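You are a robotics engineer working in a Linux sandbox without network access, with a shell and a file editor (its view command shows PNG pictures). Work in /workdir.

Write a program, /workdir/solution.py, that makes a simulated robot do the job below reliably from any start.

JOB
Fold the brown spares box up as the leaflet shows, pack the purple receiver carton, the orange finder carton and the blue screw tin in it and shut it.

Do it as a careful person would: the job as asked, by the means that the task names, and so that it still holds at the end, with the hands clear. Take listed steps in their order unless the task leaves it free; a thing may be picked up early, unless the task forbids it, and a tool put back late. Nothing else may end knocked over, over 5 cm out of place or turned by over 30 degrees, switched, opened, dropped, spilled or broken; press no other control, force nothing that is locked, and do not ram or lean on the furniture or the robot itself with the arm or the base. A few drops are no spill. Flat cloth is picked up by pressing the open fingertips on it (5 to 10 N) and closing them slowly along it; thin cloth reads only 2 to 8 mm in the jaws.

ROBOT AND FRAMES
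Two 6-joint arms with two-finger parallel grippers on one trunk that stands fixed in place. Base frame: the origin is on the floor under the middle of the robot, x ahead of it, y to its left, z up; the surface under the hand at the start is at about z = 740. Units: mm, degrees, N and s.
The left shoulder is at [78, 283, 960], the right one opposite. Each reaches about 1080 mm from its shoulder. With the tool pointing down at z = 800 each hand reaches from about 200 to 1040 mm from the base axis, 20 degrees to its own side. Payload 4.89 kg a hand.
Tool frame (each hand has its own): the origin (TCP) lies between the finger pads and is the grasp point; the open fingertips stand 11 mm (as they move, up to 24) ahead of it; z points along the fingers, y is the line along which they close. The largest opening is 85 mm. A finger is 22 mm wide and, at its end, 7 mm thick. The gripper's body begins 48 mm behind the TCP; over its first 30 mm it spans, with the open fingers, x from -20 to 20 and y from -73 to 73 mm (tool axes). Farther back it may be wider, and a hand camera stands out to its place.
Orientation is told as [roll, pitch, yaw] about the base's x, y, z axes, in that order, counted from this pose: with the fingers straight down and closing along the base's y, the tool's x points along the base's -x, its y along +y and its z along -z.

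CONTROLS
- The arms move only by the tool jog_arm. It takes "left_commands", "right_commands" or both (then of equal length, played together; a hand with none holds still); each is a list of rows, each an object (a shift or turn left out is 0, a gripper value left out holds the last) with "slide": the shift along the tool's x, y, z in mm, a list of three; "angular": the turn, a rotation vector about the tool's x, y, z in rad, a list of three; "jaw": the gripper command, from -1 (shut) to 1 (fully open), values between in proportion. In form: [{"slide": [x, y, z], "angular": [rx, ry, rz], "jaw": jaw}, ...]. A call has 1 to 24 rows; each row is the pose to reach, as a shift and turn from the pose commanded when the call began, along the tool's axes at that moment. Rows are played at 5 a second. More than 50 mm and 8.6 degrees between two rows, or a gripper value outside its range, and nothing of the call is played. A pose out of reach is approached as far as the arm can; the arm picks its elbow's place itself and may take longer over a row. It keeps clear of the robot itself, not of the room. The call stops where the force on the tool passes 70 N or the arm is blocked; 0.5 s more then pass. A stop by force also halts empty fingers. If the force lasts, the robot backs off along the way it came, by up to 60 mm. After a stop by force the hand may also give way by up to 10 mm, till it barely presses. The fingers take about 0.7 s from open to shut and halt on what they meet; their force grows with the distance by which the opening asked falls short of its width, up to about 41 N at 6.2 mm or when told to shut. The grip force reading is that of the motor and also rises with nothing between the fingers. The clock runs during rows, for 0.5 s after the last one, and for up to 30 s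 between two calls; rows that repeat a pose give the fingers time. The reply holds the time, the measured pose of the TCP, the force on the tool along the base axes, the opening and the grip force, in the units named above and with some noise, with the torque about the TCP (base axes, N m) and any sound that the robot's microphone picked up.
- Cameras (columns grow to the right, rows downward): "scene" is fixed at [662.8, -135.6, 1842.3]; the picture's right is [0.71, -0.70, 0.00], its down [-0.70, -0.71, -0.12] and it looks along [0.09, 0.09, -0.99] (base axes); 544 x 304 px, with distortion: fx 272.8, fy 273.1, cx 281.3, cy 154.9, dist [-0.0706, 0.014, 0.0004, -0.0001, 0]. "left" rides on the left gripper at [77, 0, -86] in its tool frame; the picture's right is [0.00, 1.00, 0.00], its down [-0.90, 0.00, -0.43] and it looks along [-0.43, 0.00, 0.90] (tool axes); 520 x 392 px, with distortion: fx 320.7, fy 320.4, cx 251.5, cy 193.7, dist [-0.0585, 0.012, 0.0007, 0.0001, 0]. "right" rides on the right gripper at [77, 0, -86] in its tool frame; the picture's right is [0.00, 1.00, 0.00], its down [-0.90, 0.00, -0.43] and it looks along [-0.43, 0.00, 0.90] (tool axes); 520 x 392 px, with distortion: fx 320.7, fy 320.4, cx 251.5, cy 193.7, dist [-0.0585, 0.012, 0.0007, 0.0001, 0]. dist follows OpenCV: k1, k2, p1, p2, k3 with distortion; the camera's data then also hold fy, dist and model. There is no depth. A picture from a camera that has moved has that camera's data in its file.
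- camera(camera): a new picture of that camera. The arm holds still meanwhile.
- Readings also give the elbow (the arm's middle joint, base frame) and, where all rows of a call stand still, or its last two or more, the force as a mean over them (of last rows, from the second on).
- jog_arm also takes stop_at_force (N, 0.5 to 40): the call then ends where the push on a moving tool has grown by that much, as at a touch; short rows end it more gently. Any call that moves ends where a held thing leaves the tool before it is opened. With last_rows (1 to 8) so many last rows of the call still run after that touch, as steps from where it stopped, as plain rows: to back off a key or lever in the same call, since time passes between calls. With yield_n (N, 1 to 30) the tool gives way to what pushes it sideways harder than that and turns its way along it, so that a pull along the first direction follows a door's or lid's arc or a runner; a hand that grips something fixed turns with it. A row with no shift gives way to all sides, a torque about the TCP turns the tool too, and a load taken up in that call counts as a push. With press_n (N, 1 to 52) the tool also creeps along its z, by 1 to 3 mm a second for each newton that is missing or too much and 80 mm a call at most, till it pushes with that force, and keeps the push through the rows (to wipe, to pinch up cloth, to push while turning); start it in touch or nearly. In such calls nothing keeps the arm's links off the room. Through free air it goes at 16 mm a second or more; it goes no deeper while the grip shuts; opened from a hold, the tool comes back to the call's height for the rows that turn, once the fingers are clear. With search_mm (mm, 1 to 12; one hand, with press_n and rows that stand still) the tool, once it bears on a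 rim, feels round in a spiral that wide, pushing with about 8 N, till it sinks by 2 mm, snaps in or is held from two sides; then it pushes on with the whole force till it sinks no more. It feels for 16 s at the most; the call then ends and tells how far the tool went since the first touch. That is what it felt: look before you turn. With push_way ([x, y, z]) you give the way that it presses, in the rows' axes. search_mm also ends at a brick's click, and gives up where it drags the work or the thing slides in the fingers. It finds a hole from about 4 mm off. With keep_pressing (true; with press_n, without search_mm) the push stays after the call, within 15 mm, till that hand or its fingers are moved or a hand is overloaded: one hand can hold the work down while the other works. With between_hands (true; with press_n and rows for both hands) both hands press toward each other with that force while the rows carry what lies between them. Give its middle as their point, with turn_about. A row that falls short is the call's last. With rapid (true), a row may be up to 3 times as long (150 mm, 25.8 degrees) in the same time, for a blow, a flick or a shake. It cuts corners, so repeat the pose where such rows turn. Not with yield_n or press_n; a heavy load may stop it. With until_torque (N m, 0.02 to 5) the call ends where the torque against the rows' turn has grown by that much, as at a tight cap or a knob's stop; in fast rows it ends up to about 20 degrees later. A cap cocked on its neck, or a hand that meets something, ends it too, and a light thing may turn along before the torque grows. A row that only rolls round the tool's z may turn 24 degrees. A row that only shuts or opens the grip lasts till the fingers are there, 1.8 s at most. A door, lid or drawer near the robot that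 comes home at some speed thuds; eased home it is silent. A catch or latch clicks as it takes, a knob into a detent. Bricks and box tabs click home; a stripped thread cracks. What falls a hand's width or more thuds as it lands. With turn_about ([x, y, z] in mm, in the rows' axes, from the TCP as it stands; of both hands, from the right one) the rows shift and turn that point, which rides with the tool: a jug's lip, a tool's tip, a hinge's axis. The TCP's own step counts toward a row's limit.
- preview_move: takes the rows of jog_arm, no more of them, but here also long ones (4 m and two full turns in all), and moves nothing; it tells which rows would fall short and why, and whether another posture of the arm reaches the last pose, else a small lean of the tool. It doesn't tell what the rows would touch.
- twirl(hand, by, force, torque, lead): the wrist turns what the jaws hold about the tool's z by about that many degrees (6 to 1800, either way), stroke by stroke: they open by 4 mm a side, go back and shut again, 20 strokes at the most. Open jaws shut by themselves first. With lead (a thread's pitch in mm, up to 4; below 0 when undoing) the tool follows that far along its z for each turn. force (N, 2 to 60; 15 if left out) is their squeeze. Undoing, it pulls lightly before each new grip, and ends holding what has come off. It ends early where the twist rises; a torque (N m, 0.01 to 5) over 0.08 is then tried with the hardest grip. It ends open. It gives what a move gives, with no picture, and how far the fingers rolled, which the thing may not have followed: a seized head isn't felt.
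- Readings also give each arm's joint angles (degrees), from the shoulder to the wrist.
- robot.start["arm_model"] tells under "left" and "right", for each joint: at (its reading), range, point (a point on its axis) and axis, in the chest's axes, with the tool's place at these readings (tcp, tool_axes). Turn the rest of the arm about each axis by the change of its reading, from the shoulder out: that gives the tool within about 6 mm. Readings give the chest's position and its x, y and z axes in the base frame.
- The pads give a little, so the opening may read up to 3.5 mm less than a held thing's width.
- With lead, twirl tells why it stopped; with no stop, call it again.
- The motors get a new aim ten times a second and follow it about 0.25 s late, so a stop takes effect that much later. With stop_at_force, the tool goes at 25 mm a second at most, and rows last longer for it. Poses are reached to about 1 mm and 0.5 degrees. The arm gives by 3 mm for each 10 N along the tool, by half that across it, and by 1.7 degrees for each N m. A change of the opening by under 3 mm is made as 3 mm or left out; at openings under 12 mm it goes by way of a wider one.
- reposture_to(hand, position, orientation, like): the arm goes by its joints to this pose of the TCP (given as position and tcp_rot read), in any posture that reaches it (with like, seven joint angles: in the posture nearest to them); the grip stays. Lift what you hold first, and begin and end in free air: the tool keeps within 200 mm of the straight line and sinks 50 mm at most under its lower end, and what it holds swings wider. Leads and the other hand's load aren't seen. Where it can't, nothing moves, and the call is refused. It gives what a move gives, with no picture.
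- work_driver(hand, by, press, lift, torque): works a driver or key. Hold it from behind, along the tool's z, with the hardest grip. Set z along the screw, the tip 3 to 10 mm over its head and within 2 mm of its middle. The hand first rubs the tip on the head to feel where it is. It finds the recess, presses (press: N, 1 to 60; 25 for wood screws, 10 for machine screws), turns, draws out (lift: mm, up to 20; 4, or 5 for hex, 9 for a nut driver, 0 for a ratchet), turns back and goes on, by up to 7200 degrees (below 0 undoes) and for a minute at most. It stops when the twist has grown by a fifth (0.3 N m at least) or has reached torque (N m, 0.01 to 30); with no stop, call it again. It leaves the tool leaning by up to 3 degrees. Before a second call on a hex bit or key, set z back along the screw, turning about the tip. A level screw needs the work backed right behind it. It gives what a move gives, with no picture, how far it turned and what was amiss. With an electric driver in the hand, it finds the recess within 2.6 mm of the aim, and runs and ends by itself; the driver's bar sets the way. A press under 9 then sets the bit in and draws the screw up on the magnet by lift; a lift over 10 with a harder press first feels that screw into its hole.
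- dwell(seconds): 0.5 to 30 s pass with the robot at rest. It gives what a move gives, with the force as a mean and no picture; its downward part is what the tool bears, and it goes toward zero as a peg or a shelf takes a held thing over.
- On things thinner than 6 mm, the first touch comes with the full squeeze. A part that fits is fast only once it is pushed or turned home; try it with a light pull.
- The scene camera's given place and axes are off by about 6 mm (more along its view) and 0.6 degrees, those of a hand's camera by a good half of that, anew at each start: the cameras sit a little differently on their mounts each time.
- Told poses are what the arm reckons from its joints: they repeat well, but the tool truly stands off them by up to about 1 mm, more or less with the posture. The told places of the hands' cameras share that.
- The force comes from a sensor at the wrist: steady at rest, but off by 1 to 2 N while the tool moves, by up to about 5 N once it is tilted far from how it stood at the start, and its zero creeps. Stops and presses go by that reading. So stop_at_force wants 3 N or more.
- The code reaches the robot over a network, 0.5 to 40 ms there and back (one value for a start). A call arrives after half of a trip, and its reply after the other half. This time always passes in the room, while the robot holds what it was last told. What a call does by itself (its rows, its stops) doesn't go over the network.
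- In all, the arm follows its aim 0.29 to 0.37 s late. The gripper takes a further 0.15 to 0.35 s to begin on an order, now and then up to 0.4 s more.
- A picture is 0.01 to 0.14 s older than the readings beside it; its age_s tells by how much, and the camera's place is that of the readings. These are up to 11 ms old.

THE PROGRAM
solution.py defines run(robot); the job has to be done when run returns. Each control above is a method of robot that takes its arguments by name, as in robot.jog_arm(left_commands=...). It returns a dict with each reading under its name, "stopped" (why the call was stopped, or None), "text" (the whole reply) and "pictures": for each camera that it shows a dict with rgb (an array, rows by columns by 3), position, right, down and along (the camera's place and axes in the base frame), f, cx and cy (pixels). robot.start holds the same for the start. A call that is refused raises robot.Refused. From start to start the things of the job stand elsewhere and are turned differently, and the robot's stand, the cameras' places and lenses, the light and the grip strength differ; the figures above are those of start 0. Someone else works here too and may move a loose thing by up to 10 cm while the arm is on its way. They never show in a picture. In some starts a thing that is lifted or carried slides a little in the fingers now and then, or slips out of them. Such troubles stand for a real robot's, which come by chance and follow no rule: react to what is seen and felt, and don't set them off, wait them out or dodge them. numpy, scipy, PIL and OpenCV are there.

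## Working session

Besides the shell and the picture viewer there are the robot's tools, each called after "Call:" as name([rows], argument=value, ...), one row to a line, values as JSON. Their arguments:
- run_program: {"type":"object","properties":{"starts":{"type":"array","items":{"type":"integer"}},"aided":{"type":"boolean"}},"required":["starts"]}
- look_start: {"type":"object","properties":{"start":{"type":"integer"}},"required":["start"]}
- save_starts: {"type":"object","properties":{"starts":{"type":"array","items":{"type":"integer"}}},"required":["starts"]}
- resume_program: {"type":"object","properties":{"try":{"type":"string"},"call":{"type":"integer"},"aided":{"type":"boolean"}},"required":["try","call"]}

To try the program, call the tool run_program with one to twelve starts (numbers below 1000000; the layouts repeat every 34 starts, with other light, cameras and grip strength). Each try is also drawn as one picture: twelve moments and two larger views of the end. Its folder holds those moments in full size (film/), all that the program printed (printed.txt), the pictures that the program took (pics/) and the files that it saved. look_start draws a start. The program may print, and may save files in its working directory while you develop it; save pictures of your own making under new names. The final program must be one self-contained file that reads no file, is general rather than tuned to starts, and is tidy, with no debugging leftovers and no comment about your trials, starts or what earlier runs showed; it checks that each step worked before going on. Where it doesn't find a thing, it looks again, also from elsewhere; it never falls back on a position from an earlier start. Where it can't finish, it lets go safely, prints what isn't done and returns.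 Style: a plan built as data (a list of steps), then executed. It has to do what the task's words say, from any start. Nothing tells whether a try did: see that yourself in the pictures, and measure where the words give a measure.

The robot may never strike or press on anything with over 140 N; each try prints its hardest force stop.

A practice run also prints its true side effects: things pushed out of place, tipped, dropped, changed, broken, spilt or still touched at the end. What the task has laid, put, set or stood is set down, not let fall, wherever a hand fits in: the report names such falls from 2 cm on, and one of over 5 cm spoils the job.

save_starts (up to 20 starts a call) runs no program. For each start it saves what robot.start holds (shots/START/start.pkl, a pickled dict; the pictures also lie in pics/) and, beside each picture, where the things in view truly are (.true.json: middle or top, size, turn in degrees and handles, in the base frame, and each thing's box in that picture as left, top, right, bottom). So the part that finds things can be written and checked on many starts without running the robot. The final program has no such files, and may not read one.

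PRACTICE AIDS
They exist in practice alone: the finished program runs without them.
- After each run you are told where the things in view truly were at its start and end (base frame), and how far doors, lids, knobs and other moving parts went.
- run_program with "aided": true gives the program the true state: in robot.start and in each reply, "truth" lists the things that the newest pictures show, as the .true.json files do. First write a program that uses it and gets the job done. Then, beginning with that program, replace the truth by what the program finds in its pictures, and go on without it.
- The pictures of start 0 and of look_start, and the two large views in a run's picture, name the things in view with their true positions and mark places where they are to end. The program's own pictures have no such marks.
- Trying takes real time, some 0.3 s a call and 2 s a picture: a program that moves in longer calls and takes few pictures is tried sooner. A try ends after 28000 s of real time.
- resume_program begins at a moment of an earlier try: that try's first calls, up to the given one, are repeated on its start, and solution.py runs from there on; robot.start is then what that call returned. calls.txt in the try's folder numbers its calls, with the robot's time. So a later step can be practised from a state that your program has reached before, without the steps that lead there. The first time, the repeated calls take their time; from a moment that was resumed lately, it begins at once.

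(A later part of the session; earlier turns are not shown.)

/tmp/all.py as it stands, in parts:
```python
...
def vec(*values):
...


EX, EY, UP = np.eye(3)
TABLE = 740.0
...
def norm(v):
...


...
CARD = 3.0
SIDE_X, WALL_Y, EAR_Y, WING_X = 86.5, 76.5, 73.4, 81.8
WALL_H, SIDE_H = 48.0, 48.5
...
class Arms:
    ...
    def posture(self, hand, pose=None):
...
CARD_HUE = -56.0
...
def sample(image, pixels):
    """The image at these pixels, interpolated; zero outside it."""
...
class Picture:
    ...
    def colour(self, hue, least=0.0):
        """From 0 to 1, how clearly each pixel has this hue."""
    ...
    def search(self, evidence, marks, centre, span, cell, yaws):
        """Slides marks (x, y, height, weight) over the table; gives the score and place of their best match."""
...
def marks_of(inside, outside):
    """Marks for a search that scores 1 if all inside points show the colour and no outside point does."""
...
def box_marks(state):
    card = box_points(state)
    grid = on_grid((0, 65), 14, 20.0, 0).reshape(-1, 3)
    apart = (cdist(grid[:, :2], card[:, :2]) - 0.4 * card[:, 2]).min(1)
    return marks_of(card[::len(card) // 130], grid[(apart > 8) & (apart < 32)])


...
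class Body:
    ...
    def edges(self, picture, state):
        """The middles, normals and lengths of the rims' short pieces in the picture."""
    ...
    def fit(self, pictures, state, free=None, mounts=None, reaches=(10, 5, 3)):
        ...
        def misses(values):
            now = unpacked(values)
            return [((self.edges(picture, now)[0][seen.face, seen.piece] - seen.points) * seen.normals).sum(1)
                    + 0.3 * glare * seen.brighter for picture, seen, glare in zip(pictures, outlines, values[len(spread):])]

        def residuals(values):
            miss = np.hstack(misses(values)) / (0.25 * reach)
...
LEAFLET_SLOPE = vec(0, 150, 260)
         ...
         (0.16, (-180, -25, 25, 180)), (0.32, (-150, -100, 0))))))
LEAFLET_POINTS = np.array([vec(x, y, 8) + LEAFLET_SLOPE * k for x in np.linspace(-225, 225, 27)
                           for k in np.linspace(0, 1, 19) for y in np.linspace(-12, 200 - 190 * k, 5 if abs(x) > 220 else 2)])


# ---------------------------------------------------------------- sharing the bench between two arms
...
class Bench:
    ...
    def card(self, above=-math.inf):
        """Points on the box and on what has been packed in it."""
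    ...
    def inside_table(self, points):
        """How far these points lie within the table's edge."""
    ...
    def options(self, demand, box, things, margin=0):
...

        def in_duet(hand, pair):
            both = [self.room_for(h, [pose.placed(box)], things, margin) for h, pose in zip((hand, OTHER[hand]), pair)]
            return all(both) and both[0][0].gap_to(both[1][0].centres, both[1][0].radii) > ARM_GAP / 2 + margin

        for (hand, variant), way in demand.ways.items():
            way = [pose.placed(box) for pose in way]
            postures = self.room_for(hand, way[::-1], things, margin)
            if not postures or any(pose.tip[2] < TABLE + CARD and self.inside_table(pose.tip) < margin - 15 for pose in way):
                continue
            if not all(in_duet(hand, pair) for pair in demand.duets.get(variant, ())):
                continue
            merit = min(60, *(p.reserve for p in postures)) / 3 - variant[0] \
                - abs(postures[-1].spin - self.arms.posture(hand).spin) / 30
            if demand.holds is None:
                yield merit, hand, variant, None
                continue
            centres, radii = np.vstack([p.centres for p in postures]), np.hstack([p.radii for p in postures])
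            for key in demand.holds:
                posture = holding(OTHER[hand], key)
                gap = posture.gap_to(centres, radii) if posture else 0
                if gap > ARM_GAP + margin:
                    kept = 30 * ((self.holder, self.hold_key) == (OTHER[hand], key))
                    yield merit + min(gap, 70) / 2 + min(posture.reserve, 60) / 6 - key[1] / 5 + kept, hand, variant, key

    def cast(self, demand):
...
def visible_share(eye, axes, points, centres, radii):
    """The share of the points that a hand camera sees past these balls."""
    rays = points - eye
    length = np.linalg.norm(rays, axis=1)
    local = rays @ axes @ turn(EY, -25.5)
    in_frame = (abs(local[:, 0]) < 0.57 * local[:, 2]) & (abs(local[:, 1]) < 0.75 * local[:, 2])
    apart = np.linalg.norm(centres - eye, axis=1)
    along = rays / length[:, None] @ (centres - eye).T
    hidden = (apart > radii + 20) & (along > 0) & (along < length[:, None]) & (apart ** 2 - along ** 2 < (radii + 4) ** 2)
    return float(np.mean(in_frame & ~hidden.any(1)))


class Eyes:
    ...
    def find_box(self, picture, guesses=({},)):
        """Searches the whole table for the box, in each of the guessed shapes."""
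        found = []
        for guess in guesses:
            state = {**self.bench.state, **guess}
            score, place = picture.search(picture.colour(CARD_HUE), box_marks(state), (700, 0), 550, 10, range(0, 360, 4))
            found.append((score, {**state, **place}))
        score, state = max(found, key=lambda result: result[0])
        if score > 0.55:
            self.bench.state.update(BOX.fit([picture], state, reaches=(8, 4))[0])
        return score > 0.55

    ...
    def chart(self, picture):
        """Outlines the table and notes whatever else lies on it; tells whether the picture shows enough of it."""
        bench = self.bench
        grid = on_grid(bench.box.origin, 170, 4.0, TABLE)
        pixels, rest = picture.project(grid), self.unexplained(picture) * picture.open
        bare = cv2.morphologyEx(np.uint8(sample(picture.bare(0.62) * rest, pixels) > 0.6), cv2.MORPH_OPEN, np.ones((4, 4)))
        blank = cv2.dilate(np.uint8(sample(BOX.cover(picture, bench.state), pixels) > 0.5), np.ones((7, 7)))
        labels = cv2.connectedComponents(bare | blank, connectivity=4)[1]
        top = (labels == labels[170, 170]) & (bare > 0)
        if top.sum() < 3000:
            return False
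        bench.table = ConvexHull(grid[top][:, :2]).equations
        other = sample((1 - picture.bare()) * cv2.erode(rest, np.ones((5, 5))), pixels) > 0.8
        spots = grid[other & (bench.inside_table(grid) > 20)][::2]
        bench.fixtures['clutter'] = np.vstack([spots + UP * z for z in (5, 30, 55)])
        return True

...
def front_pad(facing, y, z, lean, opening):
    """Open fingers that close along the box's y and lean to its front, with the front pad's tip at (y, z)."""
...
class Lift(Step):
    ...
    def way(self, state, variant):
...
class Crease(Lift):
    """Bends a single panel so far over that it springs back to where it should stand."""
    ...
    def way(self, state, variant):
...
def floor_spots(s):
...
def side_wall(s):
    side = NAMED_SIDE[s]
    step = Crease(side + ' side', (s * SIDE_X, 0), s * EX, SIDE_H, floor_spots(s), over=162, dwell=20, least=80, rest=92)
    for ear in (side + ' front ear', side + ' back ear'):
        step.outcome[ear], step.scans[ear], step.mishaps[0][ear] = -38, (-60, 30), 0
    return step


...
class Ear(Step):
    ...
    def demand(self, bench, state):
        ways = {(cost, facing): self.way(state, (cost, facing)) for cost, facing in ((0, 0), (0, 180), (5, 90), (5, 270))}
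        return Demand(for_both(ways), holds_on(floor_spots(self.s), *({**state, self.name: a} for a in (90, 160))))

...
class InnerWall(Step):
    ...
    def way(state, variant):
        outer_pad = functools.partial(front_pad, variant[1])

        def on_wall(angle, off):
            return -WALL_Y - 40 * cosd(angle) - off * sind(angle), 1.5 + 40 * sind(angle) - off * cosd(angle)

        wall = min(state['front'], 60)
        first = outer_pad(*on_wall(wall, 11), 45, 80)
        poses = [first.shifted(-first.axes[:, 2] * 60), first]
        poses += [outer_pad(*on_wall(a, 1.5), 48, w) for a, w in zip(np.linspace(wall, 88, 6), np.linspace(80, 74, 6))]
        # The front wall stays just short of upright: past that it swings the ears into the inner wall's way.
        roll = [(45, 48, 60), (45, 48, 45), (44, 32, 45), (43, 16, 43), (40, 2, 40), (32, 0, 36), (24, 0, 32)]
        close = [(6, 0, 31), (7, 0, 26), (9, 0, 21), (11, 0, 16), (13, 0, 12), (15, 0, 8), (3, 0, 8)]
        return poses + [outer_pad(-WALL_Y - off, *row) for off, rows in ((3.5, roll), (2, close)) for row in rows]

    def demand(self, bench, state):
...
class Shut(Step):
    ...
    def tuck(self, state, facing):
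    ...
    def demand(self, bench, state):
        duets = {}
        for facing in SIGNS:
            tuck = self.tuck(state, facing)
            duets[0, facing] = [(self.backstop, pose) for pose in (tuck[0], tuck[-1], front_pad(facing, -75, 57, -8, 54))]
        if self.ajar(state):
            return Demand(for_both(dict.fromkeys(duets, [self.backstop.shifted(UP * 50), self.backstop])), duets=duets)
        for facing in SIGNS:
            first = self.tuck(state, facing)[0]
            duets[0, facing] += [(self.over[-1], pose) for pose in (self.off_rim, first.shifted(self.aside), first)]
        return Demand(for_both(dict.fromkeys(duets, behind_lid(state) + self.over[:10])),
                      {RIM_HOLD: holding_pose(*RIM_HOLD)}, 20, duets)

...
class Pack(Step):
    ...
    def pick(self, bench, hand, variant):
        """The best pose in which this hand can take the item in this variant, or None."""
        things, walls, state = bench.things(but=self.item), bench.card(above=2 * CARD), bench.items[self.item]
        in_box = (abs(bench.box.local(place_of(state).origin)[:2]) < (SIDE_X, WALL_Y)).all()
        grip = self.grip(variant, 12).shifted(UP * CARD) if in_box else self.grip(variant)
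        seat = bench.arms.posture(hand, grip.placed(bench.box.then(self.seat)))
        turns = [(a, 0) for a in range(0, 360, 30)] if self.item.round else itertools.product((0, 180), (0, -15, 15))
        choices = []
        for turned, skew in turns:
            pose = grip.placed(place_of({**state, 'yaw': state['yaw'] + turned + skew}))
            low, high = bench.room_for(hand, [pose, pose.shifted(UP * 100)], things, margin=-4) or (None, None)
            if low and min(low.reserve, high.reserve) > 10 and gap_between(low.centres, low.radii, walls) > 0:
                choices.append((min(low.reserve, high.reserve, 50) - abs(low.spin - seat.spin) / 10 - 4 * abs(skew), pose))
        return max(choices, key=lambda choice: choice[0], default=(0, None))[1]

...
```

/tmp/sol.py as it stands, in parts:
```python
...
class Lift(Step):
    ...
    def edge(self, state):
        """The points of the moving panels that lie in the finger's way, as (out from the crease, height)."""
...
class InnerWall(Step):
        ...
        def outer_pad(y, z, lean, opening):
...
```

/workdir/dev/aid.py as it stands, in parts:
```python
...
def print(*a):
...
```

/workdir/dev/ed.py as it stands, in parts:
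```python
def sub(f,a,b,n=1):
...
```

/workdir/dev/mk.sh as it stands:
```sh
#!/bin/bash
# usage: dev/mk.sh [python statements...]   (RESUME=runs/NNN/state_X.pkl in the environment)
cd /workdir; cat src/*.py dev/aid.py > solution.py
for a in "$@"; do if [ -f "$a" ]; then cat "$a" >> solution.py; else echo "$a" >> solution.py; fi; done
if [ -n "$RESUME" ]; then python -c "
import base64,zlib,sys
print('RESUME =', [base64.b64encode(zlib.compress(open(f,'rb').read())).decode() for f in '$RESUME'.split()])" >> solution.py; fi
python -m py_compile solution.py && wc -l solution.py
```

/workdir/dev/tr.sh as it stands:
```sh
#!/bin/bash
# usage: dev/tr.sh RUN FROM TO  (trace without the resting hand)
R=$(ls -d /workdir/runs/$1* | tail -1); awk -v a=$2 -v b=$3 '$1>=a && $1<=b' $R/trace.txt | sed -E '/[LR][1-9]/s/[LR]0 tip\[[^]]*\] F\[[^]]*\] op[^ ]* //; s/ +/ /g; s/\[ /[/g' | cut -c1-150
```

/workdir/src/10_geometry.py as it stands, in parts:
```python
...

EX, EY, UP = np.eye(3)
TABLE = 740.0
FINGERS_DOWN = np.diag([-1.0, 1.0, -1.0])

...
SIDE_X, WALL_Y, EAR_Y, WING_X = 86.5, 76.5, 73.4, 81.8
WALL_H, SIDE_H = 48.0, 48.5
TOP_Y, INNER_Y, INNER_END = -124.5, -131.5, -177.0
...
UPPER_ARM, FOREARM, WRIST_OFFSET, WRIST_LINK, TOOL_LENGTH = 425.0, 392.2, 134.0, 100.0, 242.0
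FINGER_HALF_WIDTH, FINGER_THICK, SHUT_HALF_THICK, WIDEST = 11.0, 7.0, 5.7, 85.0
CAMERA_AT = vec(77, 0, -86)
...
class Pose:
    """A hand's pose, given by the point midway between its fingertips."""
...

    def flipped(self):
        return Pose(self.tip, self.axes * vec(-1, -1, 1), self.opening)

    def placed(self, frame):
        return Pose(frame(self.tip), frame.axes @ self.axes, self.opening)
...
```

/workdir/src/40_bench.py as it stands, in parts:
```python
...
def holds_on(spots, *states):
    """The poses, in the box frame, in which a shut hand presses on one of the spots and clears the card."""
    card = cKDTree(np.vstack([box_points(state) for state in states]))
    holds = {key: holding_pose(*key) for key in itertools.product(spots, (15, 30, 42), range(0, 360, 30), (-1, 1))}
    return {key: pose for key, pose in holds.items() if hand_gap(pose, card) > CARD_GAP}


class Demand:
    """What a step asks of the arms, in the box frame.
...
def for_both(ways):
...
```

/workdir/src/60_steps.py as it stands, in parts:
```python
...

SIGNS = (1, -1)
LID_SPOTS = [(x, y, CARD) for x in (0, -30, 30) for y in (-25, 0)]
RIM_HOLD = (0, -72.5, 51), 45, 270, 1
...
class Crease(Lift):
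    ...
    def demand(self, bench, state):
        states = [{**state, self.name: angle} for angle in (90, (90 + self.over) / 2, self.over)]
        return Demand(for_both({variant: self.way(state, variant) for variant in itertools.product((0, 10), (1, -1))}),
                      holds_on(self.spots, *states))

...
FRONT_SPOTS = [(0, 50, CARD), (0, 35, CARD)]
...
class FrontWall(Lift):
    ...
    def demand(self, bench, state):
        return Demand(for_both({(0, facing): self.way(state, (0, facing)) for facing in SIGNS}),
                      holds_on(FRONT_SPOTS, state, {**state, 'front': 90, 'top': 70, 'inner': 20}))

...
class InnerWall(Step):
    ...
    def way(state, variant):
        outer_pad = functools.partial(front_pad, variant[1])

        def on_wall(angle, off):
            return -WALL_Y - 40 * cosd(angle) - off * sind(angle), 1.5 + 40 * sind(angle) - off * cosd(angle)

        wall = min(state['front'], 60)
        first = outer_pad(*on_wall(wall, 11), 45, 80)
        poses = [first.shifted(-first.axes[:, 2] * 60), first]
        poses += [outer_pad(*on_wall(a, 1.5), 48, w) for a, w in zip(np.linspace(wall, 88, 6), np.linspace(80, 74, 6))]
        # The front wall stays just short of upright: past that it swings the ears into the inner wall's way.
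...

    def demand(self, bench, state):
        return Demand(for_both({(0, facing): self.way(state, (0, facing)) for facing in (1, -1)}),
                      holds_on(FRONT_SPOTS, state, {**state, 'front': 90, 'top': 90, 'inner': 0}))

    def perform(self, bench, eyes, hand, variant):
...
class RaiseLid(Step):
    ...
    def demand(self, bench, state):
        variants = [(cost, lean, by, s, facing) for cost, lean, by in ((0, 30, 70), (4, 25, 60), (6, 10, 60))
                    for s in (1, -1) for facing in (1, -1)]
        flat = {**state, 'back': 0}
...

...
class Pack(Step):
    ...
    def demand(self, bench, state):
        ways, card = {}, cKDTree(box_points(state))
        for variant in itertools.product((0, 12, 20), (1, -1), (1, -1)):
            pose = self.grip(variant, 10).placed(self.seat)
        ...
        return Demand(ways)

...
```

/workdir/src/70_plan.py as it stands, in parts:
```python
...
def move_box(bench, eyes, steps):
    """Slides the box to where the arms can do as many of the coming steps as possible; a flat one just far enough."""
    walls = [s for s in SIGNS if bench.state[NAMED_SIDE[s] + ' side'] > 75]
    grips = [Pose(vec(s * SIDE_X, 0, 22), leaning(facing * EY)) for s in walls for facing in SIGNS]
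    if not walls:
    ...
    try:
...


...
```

```bash
cd /workdir && dev/tr.sh 066_start117 214 245; dev/lg.sh 066; for r in 066_start101 066_start107 066_start109; do echo $r; grep -n "op80.0\|op79\.[0-9]/0\|op80.1" runs/$r/trace.txt | cut -c1-40; done
```

```text
215 534s R12 tip[-4.4 28.4 90. ] F[-2.3 -1.9 -0.7] op0.0/23 
216 539s R22 tip[-5. 28.1 11. ] F[-2.9 -2. -0.3] op0.0/18 stop_=4.0 STOP 
217 541s R8 tip[-5.1 28.2 10.3] F[4. 2.6 35.1] op0.0/18 press=50.0 
218 542s R3 tip[-5.1 28.2 10.4] F[3.4 1.2 49.7] op0.0/18 press=50.0 keep_=True 
219 548s L17 tip[36.8 3.2 265.6] F[0.7 0.7 -1.6] op0.0/21 
220 548s L1 tip[35.8 3.6 265.3] F[0.6 0.9 -1.1] op0.0/21 
222 554s L24 tip[10.7 -86. 145. ] F[1.1 -0.4 0.7] op56.2/0 
223 557s L10 tip[0.3 -123.8 96. ] F[1. -1.1 1. ] op80.7/0 
224 559s L8 tip[-0.1 -54.2 69.4] F[1.5 -4. 0.7] op75.7/1 front=85 lfe=89 rfe=89
225 560s L3 tip[-0.1 -58.8 67.4] F[1. -2.8 -0.3] op60.1/1 front=86
226 562s L4 tip[-0.2 -64.4 62.3] F[1. -2.5 2. ] op45.2/1 
227 563s L4 tip[-0.4 -59.7 56.6] F[1.3 -2.1 1.2] op45.2/0 front=87 inner=22 top=50
228 565s L4 tip[-0.1 -58. 49.2] F[2.2 -1.6 2.4] op43.3/2 inner=29 rfe=90 top=63
229 567s L4 tip[-0.3 -58.1 42.1] F[0.4 -0.4 2.4] op41.0/3 front=88 inner=34 lfe=90 ls=88 rfe=91 rs=88 top=76
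230 569s L4 tip[-0.2 -59.2 34.6] F[0.1 -0.2 3.5] op35.9/1 STOP front=90 lfe=92 ls=89 rfe=92 rs=89 top=88
231 570s L1 tip[-0.3 -61.6 32.2] F[-0. 0.6 3.1] op35.9/1 front=88 lfe=90 ls=90 rfe=90 rs=90 top=93
232 571s L4 tip[-0.3 -64. 25. ] F[0.6 1.2 4.4] op32.0/1 inner=43 top=97
233 573s L5 tip[0.2 -62.7 5.5] F[0.8 2.3 1.6] op32.4/2 inner=55
234 574s L3 tip[0.6 -64.1 4.2] F[-0.7 4.6 -1.6] op26.9/2 front=89 inner=61
235 575s L3 tip[0.4 -66.4 5. ] F[-1.5 7.9 -0.6] op22.6/6 inner=76 top=87
236 578s L3 tip[0.2 -69.2 8.9] F[-0.6 6.1 -4.6] op16.8/2 STOP inner=94 top=76
237 579s L1 tip[0.5 -69.3 10.2] F[1.8 4. -2. ] op16.8/2 
238 581s L3 tip[0.6 -70.7 11. ] F[-0.2 5.5 -0.8] op14.4/6 inner=102 top=72
239 582s L3 tip[0.6 -73.2 11.9] F[-0.6 4.8 -2. ] op9.4/4 front=90 inner=109 top=71
240 584s L4 tip[-0.3 -73.3 6.1] F[1.4 4.5 6.1] op9.4/4 inner=99 top=81
241 585s L4 tip[-0.3 -73.2 5.8] F[2.5 1.7 5.7] op9.4/28 
242 587s L6 tip[0.4 -73.5 79.9] F[0.7 -0.2 -1.6] op30.4/0 inner=98
243 591s L14 tip[14.6 16.6 175.4] F[0.5 0.1 -1.5] op0.0/22 
244 592s L1 tip[14.5 16.7 175.3] F[0.3 0.2 -1.6] op0.0/23 
== 066_start101
see#1 l ok d=(-4.7 0.7 -0.6) 0.2s BAD
 calibrated True  d=(-0.0 -1.5 -0.2) 34:frsuR(93,-33,-33) 56:flsuL(94,-38,-38) 83:tlbeiL(80,88) 89:tlfeiL(81,87) 105:trbeiR(83,84) 121:trfeiR(81,86) 137:sfwuL(52,44,19) 163:riwiL~(90,80,99) 185:pthR(89,91,88) 197:ffuR(58) 221:flwuR(96) 246:m(-32 31 -345) 258:frwuR(97) 280:llotR(26,-1) 301:sbwuR(38,-0) 308:pprcR() 326:pofcL() 342:pbstR() 357:slR(87,93,87,96,90) 
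The box is folded, packed and shut.
end: 393 calls 877s cpu 34s back=87 flap=87 front=89 inner=92 lbe=89 lfe=90 ls=89 lw=96 lid=93 rbe=89 rfe=90 rs=89 rw=90 top=88
== 066_start107
calibrated True  d=(-0.5 0.4 0.2) 34:frsuL(92,-31,-31) 58:flsuR(94,-37,-37) 85:trfeiL(79,86) 103:tlbeiR(80,87) 120:trbeiL(82,87) 138:m(-149 28 -285) 156:tlfeiL(84,85) 170:sfwuL 
see#23 l ok d=(1.2 1.0 -0.1) front 52/53 top 52/39 inner 8/19 lfe 92/84 1.1s BAD
(53,39,19) 194:riwiL~(90,77,102) 216:pthR(89,92,88) 228:flwuR(97) 250:m(0 60 15) 263:ffuR(57) 286:frwuR(95) 311:llotR(24,-0) 332:sbwuR(37,-0) 339:pprcL() 357:pofcL() 371:pbstR() 390:slR(87,93,86,96,90) 
The box is folded, packed and shut.
end: 425 calls 988s cpu 35s back=87 flap=86 front=89 inner=94 lbe=89 lfe=90 ls=89 lw=96 lid=93 rbe=90 rfe=90 rs=89 rw=90 top=85
== 066_start109
calibrated True  d=(0.8 -2.0 -0.2) 34:frsuL(92,-30,-30) 58:m(-90 -120 -330) 73:flsuL(93,-35,-35) 97:tlfeiL(79,86) 103:trbeiR(80,86) 121:trfeiL(81,86) 138:tlbeiR(86,84) 155:sfwuL 
see#22 l ok d=(-0.6 -1.1 -0.3) front 52/53 top 52/37 inner 7/20 1.1s BAD
(53,37,20) 180:riwiL~~(90,81,98) 204:pthR(89,91,88) 216:ffuR(58) 239:frwuR(96) 263:flwuR(97) 288:llotR(32,-2) 308:sbwuR(38,-0) 315:pprcL() 334:pofcL() 348:pbstR() 364:slR(87,94,86,96,90) 
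The box is folded, packed and shut.
end: 400 calls 954s cpu 39s back=87 flap=86 front=89 inner=92 lbe=89 lfe=90 ls=90 lw=96 lid=94 rbe=89 rfe=90 rs=89 rw=90 top=87
== 066_start117
calibrated True  d=(-0.0 -0.6 0.5) 32:m~(-27 -2 -360) 41:flsuL(93,-35,-35) 65:frsuR 
see#12 r ok d=(-1.2 -0.5 0.2) rs 91/92 rfe -31/-31 rbe 11/-31 0.8s BAD
(92,-31,-31) 92:tlfeiL(83,84) 108:trfeiL(82,84) 124:tlbeiL(83,87) 142:m(-0 -150 330) 161:trbeiR(84,84) 176:sfwuL 
see#23 l ok d=(-0.6 -0.8 -0.1) front 50/52 top 54/40 inner 6/18 lbe 90/82 1.1s BAD
(52,40,18) 201:riwiL 
roll the inner wall in: the inner wall jams between the fingers
 FAILED(52,37,18) 214:riwiL~~(90,81,98) 245:pthL(89,91,88) 258:ffuR(55) 281:frwuL(95) 308:flwuR(97) 333:llotR(26,-0) 355:sbwuR(37,-0) 363:pprcL() 381:pofcL() 395:pbstR() 411:slR(87,93,86,96,90) 
The box is folded, packed and shut.
end: 449 calls 1067s cpu 39s back=87 flap=86 front=89 inner=88 lbe=89 lfe=90 ls=89 lw=96 lid=93 rbe=89 rfe=90 rs=90 rw=90 top=91
066_start101
142:164 388s L13 tip[   0.3 -124.4   96.
066_start107
066_start109
```

```bash
cd /workdir && cat dev/ed.py && cat dev/mockall.sh && cp /tmp/mock.txt /tmp/mock_before.txt; cat > /tmp/e.py <<'EOF'
from ed import *
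sub('src/60_steps.py', """        poses += [outer_pad(*on_wall(a, 1.5), 48, w) for a, w in zip(np.linspace(wall, 88, 6), np.linspace(80, 74, 6))]
        # The front wall stays just short of upright: past that it swings the ears into the inner wall's way.
        roll = [(45, 48, 60), (45, 48, 45), (44, 32, 45), (43, 16, 43), (40, 2, 40), (32, 0, 36), (24, 0, 32)]
        close = [(6, 0, 31), (7, 0, 26), (9, 0, 21), (11, 0, 16), (13, 0, 12), (15, 0, 8), (3, 0, 8)]
        return poses + [outer_pad(-WALL_Y - off, *row) for off, rows in ((3.5, roll), (2, close)) for row in rows]
""", """        poses += [outer_pad(*on_wall(a, 1.5), lean, w) for a, lean, w in np.linspace((wall, 48, 80), (88, 54, 74), 6)]
        # Rows of height, lean and opening. The rear fingertip first has to pass over the inner wall's edge.
        # The front wall then stays just short of upright: past that it swings the ears into the inner wall's way.
        over = [(45, 54, 60), (45, 54, 45)]
        roll = [(44, 32, 45), (43, 16, 43), (40, 2, 40), (32, 0, 36), (24, 0, 32)]
        close = [(6, 0, 31), (7, 0, 26), (9, 0, 21), (11, 0, 16), (13, 0, 12), (15, 0, 8), (3, 0, 8)]
        return poses + [outer_pad(-WALL_Y - off, *row)
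                        for off, rows in ((2, over), (3.5, roll), (2, close)) for row in rows]
""")
sub('src/30_vision.py', """            return [((self.edges(picture, now)[0][seen.face, seen.piece] - seen.points) * seen.normals).sum(1)
                    + 0.3 * glare * seen.brighter for picture, seen, glare in zip(pictures, outlines, values[len(spread):])]
""", """            return [((self.edges(picture, now)[0][seen.face, seen.piece] - seen.points) * seen.normals).sum(1)
                    + 0.3 * glare * seen.brighter
                    for picture, seen, glare in zip(pictures, outlines, values[len(spread):])]
""")
sub('src/30_vision.py', """LEAFLET_POINTS = np.array([vec(x, y, 8) + LEAFLET_SLOPE * k for x in np.linspace(-225, 225, 27)
                           for k in np.linspace(0, 1, 19) for y in np.linspace(-12, 200 - 190 * k, 5 if abs(x) > 220 else 2)])
""", """LEAFLET_POINTS = np.array([vec(x, y, 8) + LEAFLET_SLOPE * k
                           for x in np.linspace(-225, 225, 27) for k in np.linspace(0, 1, 19)
                           for y in np.linspace(-12, 200 - 190 * k, 5 if abs(x) > 220 else 2)])
""")
sub('src/40_bench.py', """            if not postures or any(pose.tip[2] < TABLE + CARD and self.inside_table(pose.tip) < margin - 15 for pose in way):
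                continue
""", """            if not postures or any(self.inside_table(pose.tip) < margin - 15
                                   for pose in way if pose.tip[2] < TABLE + CARD):
                continue
""")
sub('src/40_bench.py', """                    yield merit + min(gap, 70) / 2 + min(posture.reserve, 60) / 6 - key[1] / 5 + kept, hand, variant, key
""", """                    ease = min(gap, 70) / 2 + min(posture.reserve, 60) / 6 - key[1] / 5
                    yield merit + ease + kept, hand, variant, key
""")
sub('src/45_eyes.py', """    apart = np.linalg.norm(centres - eye, axis=1)
    along = rays / length[:, None] @ (centres - eye).T
    hidden = (apart > radii + 20) & (along > 0) & (along < length[:, None]) & (apart ** 2 - along ** 2 < (radii + 4) ** 2)
""", """    away = np.linalg.norm(centres - eye, axis=1)
    along = rays / length[:, None] @ (centres - eye).T
    between = (away > radii + 20) & (along > 0) & (along < length[:, None])
    hidden = between & (away ** 2 - along ** 2 < (radii + 4) ** 2)
""")
sub('src/30_vision.py', """    apart = (cdist(grid[:, :2], card[:, :2]) - 0.4 * card[:, 2]).min(1)
    return marks_of(card[::len(card) // 130], grid[(apart > 8) & (apart < 32)])
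""", """    away = (cdist(grid[:, :2], card[:, :2]) - 0.4 * card[:, 2]).min(1)
    return marks_of(card[::len(card) // 130], grid[(away > 8) & (away < 32)])
""")
sub('src/45_eyes.py', """            score, place = picture.search(picture.colour(CARD_HUE), box_marks(state), (700, 0), 550, 10, range(0, 360, 4))
""", """            score, place = picture.search(evidence, box_marks(state), (700, 0), 550, 10, range(0, 360, 4))
""")
sub('src/45_eyes.py', """        found = []
        for guess in guesses:
""", """        evidence, found = picture.colour(CARD_HUE), []
        for guess in guesses:
""")
sub('src/45_eyes.py', """        bare = cv2.morphologyEx(np.uint8(sample(picture.bare(0.62) * rest, pixels) > 0.6), cv2.MORPH_OPEN, np.ones((4, 4)))
""", """        bare = np.uint8(sample(picture.bare(0.62) * rest, pixels) > 0.6)
        bare = cv2.morphologyEx(bare, cv2.MORPH_OPEN, np.ones((4, 4)))
""")
sub('src/60_steps.py', """    step = Crease(side + ' side', (s * SIDE_X, 0), s * EX, SIDE_H, floor_spots(s), over=162, dwell=20, least=80, rest=92)
""", """    step = Crease(side + ' side', (s * SIDE_X, 0), s * EX, SIDE_H, floor_spots(s),
                  over=162, dwell=20, least=80, rest=92)
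""")
sub('src/60_steps.py', """        ways = {(cost, facing): self.way(state, (cost, facing)) for cost, facing in ((0, 0), (0, 180), (5, 90), (5, 270))}
""", """        ways = {variant: self.way(state, variant) for variant in ((0, 0), (0, 180), (5, 90), (5, 270))}
""")
sub('src/60_steps.py', """            duets[0, facing] = [(self.backstop, pose) for pose in (tuck[0], tuck[-1], front_pad(facing, -75, 57, -8, 54))]
""", """            home = front_pad(facing, -75, 57, -8, 54)
            duets[0, facing] = [(self.backstop, pose) for pose in (tuck[0], tuck[-1], home)]
""")
sub('src/60_steps.py', """                choices.append((min(low.reserve, high.reserve, 50) - abs(low.spin - seat.spin) / 10 - 4 * abs(skew), pose))
""", """                merit = min(low.reserve, high.reserve, 50) - abs(low.spin - seat.spin) / 10 - 4 * abs(skew)
                choices.append((merit, pose))
""")
EOF
PYTHONPATH=dev python /tmp/e.py && awk 'length>120{print FILENAME": "FNR": "length}' src/*.py; cat src/*.py > /tmp/all.py; python - <<'EOF'
import ast,re,collections
s=open('/tmp/all.py').read(); t=ast.parse(s)
words=collections.Counter(re.findall(r'\w+',s))
for n in ast.walk(t):
    names=[]
    if isinstance(n,(ast.FunctionDef,ast.ClassDef)): names=[n.name]
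    elif isinstance(n,ast.Name) and isinstance(n.ctx,ast.Store): names=[n.id]
    elif isinstance(n,ast.Attribute) and isinstance(n.ctx,ast.Store): names=[n.attr]
    elif isinstance(n,ast.arg): names=[n.arg]
    elif isinstance(n,(ast.Import,ast.ImportFrom)): names=[a.name for a in n.names]
    for x in names:
        if words[x]<2: print('unused',x,n.lineno)
EOF
dev/mk.sh "OVERRIDE=False"; dev/mockall.sh; cut -c1-150 /tmp/mock.txt | head -40
```

```text
def sub(f,a,b,n=1):
    f='/workdir/'+f; s=open(f).read(); assert s.count(a)>=1,(f,a); open(f,'w').write(s.replace(a,b) if n==0 else s.replace(a,b,n))
def between(f,a,b,new):
    f='/workdir/'+f; s=open(f).read(); i=s.index(a); j=s.index(b,i) if b else len(s); open(f,'w').write(s[:i]+new+s[j:])
#!/bin/bash
cd /workdir; export OMP_NUM_THREADS=1 OPENBLAS_NUM_THREADS=1
python dev/mock.py $(seq 0 2 33) > /tmp/m0.txt 2>&1 & python dev/mock.py $(seq 1 2 33) > /tmp/m1.txt 2>&1; wait
sort -n /tmp/m0.txt /tmp/m1.txt > /tmp/mock.txt
unused numpy 10
unused __call__ 89
unused flipped 230
unused WALL_H 118
unused FINGER_THICK 200
2029 solution.py
0 (829 79 136) OK sim739 cpu40 pics43 rsL MOVE(-90,0,75;29s) lsL lfeL rbeR rfeL lbeL fL iL tR rwR fR MOVE(0,0,-30;1s) lwR rR bR pL pL pR sR  
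1 (782 115 171) OK sim733 cpu31 pics43 rsL MOVE(-30,0,45;20s) lsL lbeL lfeL rbeR rfeR fL iL tL rwR MOVE(-30,0,-30;1s) fR lwR rR bR pL pL pR sR  
2 (595 -55 -85) OK sim699 cpu12 pics42 lsL rsR rfeR lfeL rbeR lbeL fL iL tR lwL rwR MOVE(-30,30,15;1s) fL rL bL pR pL pR sL  
3 (786 7 -161) OK sim735 cpu13 pics42 rsR MOVE(-60,30,-15;3s) lsL lfeL rbeR rfeL lbeR fL iL tR fR rwL lwR rR bR pL pL pR sR  
4 (795 51 158) OK sim701 cpu18 pics42 rsL MOVE(-60,-150,45;9s) lsR lbeR rbeR lfeL rfeL fL iL tR fR rwR lwR rR bR pL pL pR sR  
5 (767 51 127) OK sim840 cpu82 pics47 rsL lsR rfeL lbeR rbeL MOVE(-45,-30,-82;3s) lfeR fR MOVE(-75,120,165;68s) iL tR fR rwR lwL rR bR pL pL pR MOVE(0
6 (716 19 -77) OK sim758 cpu18 pics44 rsR MOVE(-90,-30,15;4s) lsL lbeL lfeL rfeR rbeR fR iR tL fL rwR MOVE(0,0,-45;1s) lwL rR bR pR pL pR sR  
7 (814 160 161) OK sim729 cpu18 pics42 rsL MOVE(-90,-120,30;9s) lsL lfeL rbeR rfeL lbeR fL iL tR fR rwR lwR rR bR pL pL pR sR  
8 (829 34 6) OK sim739 cpu12 pics43 lsR MOVE(-90,-120,-30;2s) rsR rbeR rfeR lbeL lfeR fR iR tR fL lwL MOVE(0,30,15;1s) rwL rL bL pL pL pR sL  
9 (808 69 -164) OK sim740 cpu14 pics43 rsR MOVE(-60,30,15;4s) lsL lfeL rbeR rfeL lbeL fL iL tL rwR fR MOVE(0,0,-30;1s) lwR rR bR pL pL pR sR  
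10 (643 32 -62) OK sim687 cpu12 pics42 lsL rsR rfeR rbeR lfeL lbeL fR iR tL fL MOVE(-30,-30,0;1s) lwL rwR rL bL pL pL pR sL  
11 (631 -30 -76) OK sim740 cpu12 pics43 lsL rsR rbeR lbeL lfeL rfeR fR iR tL rwR MOVE(-60,0,-30;1s) fR lwL rR bR pL pR pR sR  
12 (817 -22 149) OK sim758 cpu14 pics43 rsL MOVE(-60,-90,0;4s) lsR lbeR rfeL rbeR lfeR fL iL tR lwR MOVE(0,30,30;1s) fR rwR rR bR pL pL pR sR  
13 (798 60 158) OK sim759 cpu14 pics44 rsL MOVE(0,-30,-30;3s) lsR lbeR rfeL rbeL MOVE(-60,-30,60;2s) lfeL fL iL tR fR rwR lwR rR bR pL pL pR sR  
14 (750 70 92) OK sim769 cpu24 pics45 lsR MOVE(0,-60,0;6s) rsL rbeL rfeL lbeR lfeR MOVE(-90,60,30;6s) fL iL tR rwL fL MOVE(0,30,0;1s) lwL rL bR pR pR 
15 (825 254 -167) OK sim797 cpu18 pics44 <cal right 400 0> MOVE(-30,0,0;0s) lsL rsR lfeL rfeL MOVE(-60,-150,15;8s) rbeR lbeL fL iL tL rwR fR MOVE(0,0,
16 (816 126 177) OK sim765 cpu13 pics43 rsL MOVE(-90,-30,0;3s) lsL lfeL rfeL rbeR lbeR fL iL tL fR lwR MOVE(0,0,15;1s) rwR rR bR pL pL pR sR  
17 (567 -7 -96) OK sim683 cpu12 pics42 rsR lsL lbeL lfeL rbeR rfeR fL iL tR lwL rwR MOVE(0,0,-15;1s) fR rR bR pR pR pR sR  
18 (785 82 179) OK sim733 cpu13 pics43 rsR MOVE(-60,0,0;3s) lsL lfeL rfeL rbeR lbeR fL iL tL fR lwR MOVE(30,0,0;1s) rwL rR bR pL pL pR sR  
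19 (778 56 178) OK sim757 cpu15 pics43 rsR MOVE(-60,0,0;4s) lsL lfeL rfeL rbeR lbeR fL iL tR fR lwR MOVE(30,0,15;1s) rwR rR bR pL pL pR sR  
20 (756 31 22) OK sim714 cpu10 pics42 lsR rsL rbeL lfeR lbeL MOVE(-30,-60,-30;1s) rfeR fR iR tL fL lwR rwL rL bL pL pL pR sL  
21 (584 44 -111) OK sim737 cpu14 pics43 rsR lsR lbeR rfeR rbeR MOVE(30,-60,30;3s) lfeL fL iL tR lwL rwR MOVE(-30,0,-30;1s) fR rR bR pR pR pR sR  
22 (769 36 -161) OK sim735 cpu26 pics43 rsR MOVE(-30,30,15;16s) lsL lbeL lfeL rbeR rfeL fL iL tR rwR fR MOVE(0,0,-30;1s) lwR rR bR pL pL pR sR  
23 (782 -72 177) OK sim721 cpu16 pics42 rsL MOVE(-60,90,15;6s) lsL lfeL rbeR rfeL lbeR fL iL tR fR rwR lwR rR bR pL pL pR sR  
24 (786 -93 8) OK sim755 cpu20 pics43 lsR MOVE(-60,0,-15;2s) rsR rfeR lbeL lfeR MOVE(0,30,0;7s) rbeL fR iR tL fL lwL rwL rL bL pL pL pR sL  
25 (829 86 177) OK sim728 cpu13 pics43 rsR MOVE(-90,30,30;3s) lsL lbeL lfeL rbeR rfeL fL iL tL rwR fR MOVE(0,60,-30;1s) lwR rR bR pL pL pL sR  
26 (799 124 175) OK sim744 cpu20 pics43 rsR MOVE(-60,-60,45;10s) lsL lbeL lfeL rbeR rfeL fL iL tR rwR MOVE(0,-30,-30;1s) fR lwR rR bR pL pL pR sR  
27 (794 98 -165) OK sim756 cpu13 pics44 rsR MOVE(-60,60,15;2s) lsL lbeL lfeL rbeR rfeL fL iL tL rwR fR MOVE(0,30,-45;1s) lwR rL bR pL pL pL sR  
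28 (620 -1 -83) OK sim677 cpu14 pics42 rsR MOVE(-90,-30,-30;3s) lsR lbeR rbeR rfeR lfeL fL iL tR lwL fR rwR rR bR pR pR pR sR  
29 (633 -54 -124) OK sim743 cpu21 pics43 lsL rsR rfeR lbeL rbeR MOVE(60,-30,45;9s) lfeL fL iL tL lwL rwR MOVE(-150,60,0;1s) fL rL bL pR pL pR sL  
30 (736 30 117) OK sim804 cpu21 pics46 lsR MOVE(-30,-60,-30;3s) rsL rfeL rbeL lfeR lbeR MOVE(-60,60,30;1s) fL MOVE(0,0,120;1s) iL tR fR MOVE(-180,30,3
31 (825 -47 172) OK sim750 cpu14 pics41 <cal left 400 0> rsL MOVE(-90,90,15;4s) lsL lfeL rbeR rfeL lbeR fL iL tR fR rwL lwR rR bR pL pL pR sR  
32 (784 19 8) OK sim744 cpu15 pics43 lsR MOVE(-60,0,0;6s) rsL rbeL lfeR lbeL rfeR fR iR tL fL rwL MOVE(0,0,-15;1s) lwL rL bL pL pL pR sL  
33 (622 -78 -120) OK sim706 cpu12 pics43 rsR lsL lbeL lfeL rbeR rfeR fL iL tR fR lwR MOVE(0,60,15;1s) rwR rR bR pR pL pR sR  
```

```bash
cd /workdir && grep -E "^(5|30|14) " /tmp/mock_before.txt; grep -E "^(5|30|14) " /tmp/mock.txt; grep -c " OK " /tmp/mock.txt; grep -o MOVE /tmp/mock.txt | wc -l;  grep -o MOVE /tmp/mock_before.txt | wc -l; grep -n "flipped\|WALL_H\|FINGER_THICK" dev/*.py | head
```

```text
5 (767 51 127) FAIL there is no place on the table where the arms can go on with the box sim303 cpu10 pics22 rsL lsR rfeL lbeR rbeL MOVE(-30,-30,-15;3s) lfeR  
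14 (750 70 92) OK sim791 cpu23 pics45 lsR MOVE(0,-60,0;5s) rsL rbeL rfeL lbeR lfeR MOVE(-90,60,30;6s) fL iL tL fR rwL MOVE(0,30,0;1s) lwL rL bR pR pR pL sR  
30 (736 30 117) OK sim823 cpu20 pics47 lsR MOVE(-30,-60,-30;2s) rsL rfeL rbeL lfeR lbeR MOVE(-60,60,30;1s) fL MOVE(30,0,15;4s) iL tL rwL MOVE(-60,30,105;2s) fR lwL rR bR pR pR pL sR  
5 (767 51 127) OK sim840 cpu82 pics47 rsL lsR rfeL lbeR rbeL MOVE(-45,-30,-82;3s) lfeR fR MOVE(-75,120,165;68s) iL tR fR rwR lwL rR bR pL pL pR MOVE(0,0,15;0s) sR  
14 (750 70 92) OK sim769 cpu24 pics45 lsR MOVE(0,-60,0;6s) rsL rbeL rfeL lbeR lfeR MOVE(-90,60,30;6s) fL iL tR rwL fL MOVE(0,30,0;1s) lwL rL bR pR pR pL sR  
30 (736 30 117) OK sim804 cpu21 pics46 lsR MOVE(-30,-60,-30;3s) rsL rfeL rbeL lfeR lbeR MOVE(-60,60,30;1s) fL MOVE(0,0,120;1s) iL tR fR MOVE(-180,30,30;4s) rwR lwR rL bL pR pL pL sR  {'Pack/travel:798': (-22, 32, 26)}
34
61
57
```

```bash
cd /workdir && cat > /tmp/e.py <<'EOF'
from ed import *
sub('src/60_steps.py', """        outer_pad = functools.partial(front_pad, variant[1])
""", """        outer_pad, most = functools.partial(front_pad, variant[1]), variant[2]
""")
sub('src/60_steps.py', """        poses += [outer_pad(*on_wall(a, 1.5), lean, w) for a, lean, w in np.linspace((wall, 48, 80), (88, 54, 74), 6)]
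""", """        poses += [outer_pad(*on_wall(a, 1.5), lean, w) for a, lean, w in np.linspace((wall, 48, 80), (88, most, 74), 6)]
""")
sub('src/60_steps.py', "over = [(45, 54, 60), (45, 54, 45)]", "over = [(45, most, 60), (45, most, 45)]")
sub('src/60_steps.py', """        return Demand(for_both({(0, facing): self.way(state, (0, facing)) for facing in (1, -1)}),
                      holds_on(FRONT_SPOTS, state, {**state, 'front': 90, 'top': 90, 'inner': 0}))
""", """        variants = [(cost, facing, lean) for cost, lean in ((0, 54), (20, 48)) for facing in SIGNS]
        return Demand(for_both({variant: self.way(state, variant) for variant in variants}),
                      holds_on(FRONT_SPOTS, state, {**state, 'front': 90, 'top': 90, 'inner': 0}))
""")
sub('src/60_steps.py', "for facing in (1, -1)", "for facing in SIGNS", 0)
sub('src/60_steps.py', "for s in (1, -1) for", "for s in SIGNS for", 0)
sub('src/60_steps.py', "itertools.product((0, 10), (1, -1))", "itertools.product((0, 10), SIGNS)", 0)
sub('src/60_steps.py', "itertools.product((0, 12, 20), (1, -1), (1, -1))", "itertools.product((0, 12, 20), SIGNS, SIGNS)", 0)
sub('src/60_steps.py', "SIGNS = (1, -1)\n", "")
sub('src/10_geometry.py', "EX, EY, UP = np.eye(3)\n", "EX, EY, UP = np.eye(3)\nSIGNS = (1, -1)\n")
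sub('src/10_geometry.py', "for s in (1, -1)", "for s in SIGNS", 0)
sub('src/40_bench.py', "range(0, 360, 30), (-1, 1))", "range(0, 360, 30), SIGNS)", 0)
sub('src/10_geometry.py', """    def flipped(self):
        return Pose(self.tip, self.axes * vec(-1, -1, 1), self.opening)

""", "")
sub('src/10_geometry.py', "WALL_H, SIDE_H = 48.0, 48.5", "SIDE_H = 48.5")
sub('src/10_geometry.py', "FINGER_HALF_WIDTH, FINGER_THICK, SHUT_HALF_THICK, WIDEST = 11.0, 7.0, 5.7, 85.0", "FINGER_HALF_WIDTH, SHUT_HALF_THICK, WIDEST = 11.0, 5.7, 85.0")
EOF
PYTHONPATH=dev python /tmp/e.py && awk 'length>120{print FILENAME": "FNR": "length}' src/*.py; dev/mk.sh "OVERRIDE=False"; python dev/mock.py 5 & python dev/mock.py 30 19; wait; python dev/dry.py 19 | tail -3
```

```text
2027 solution.py
30 (736 30 117) OK sim804 cpu22 pics46 lsR MOVE(-30,-60,-30;3s) rsL rfeL rbeL lfeR lbeR MOVE(-60,60,30;1s) fL MOVE(0,0,120;2s) iL tR fR MOVE(-180,30,30;4s) rwR lwR rL bL pR pL pL sR  {'Pack/travel:796': (-22, 32, 26)}
19 (778 56 178) OK sim757 cpu15 pics43 rsR MOVE(-60,0,0;5s) lsL lfeL rfeL rbeR lbeR fL iL tR fR lwR MOVE(30,0,15;1s) rwR rR bR pL pL pR sR  
5 (767 51 127) OK sim837 cpu82 pics47 rsL lsR rfeL lbeR rbeL MOVE(-45,-30,-82;3s) lfeR fR MOVE(-75,120,165;68s) iL tR fR rwR lwL rR bR pL pL pR MOVE(0,0,15;0s) sR  
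Stopped: enough. Not done: fold the right side up; fold the left side up; turn the right front ear in; turn the right back ear in; turn the left back ear in; turn the left front ear in; stand the fron
end: 81 calls 0s cpu 14s 
81 0s L24 tip[ 241.4 -206.8  207.9] F[0. 0. 0.] op0.0/0  
```

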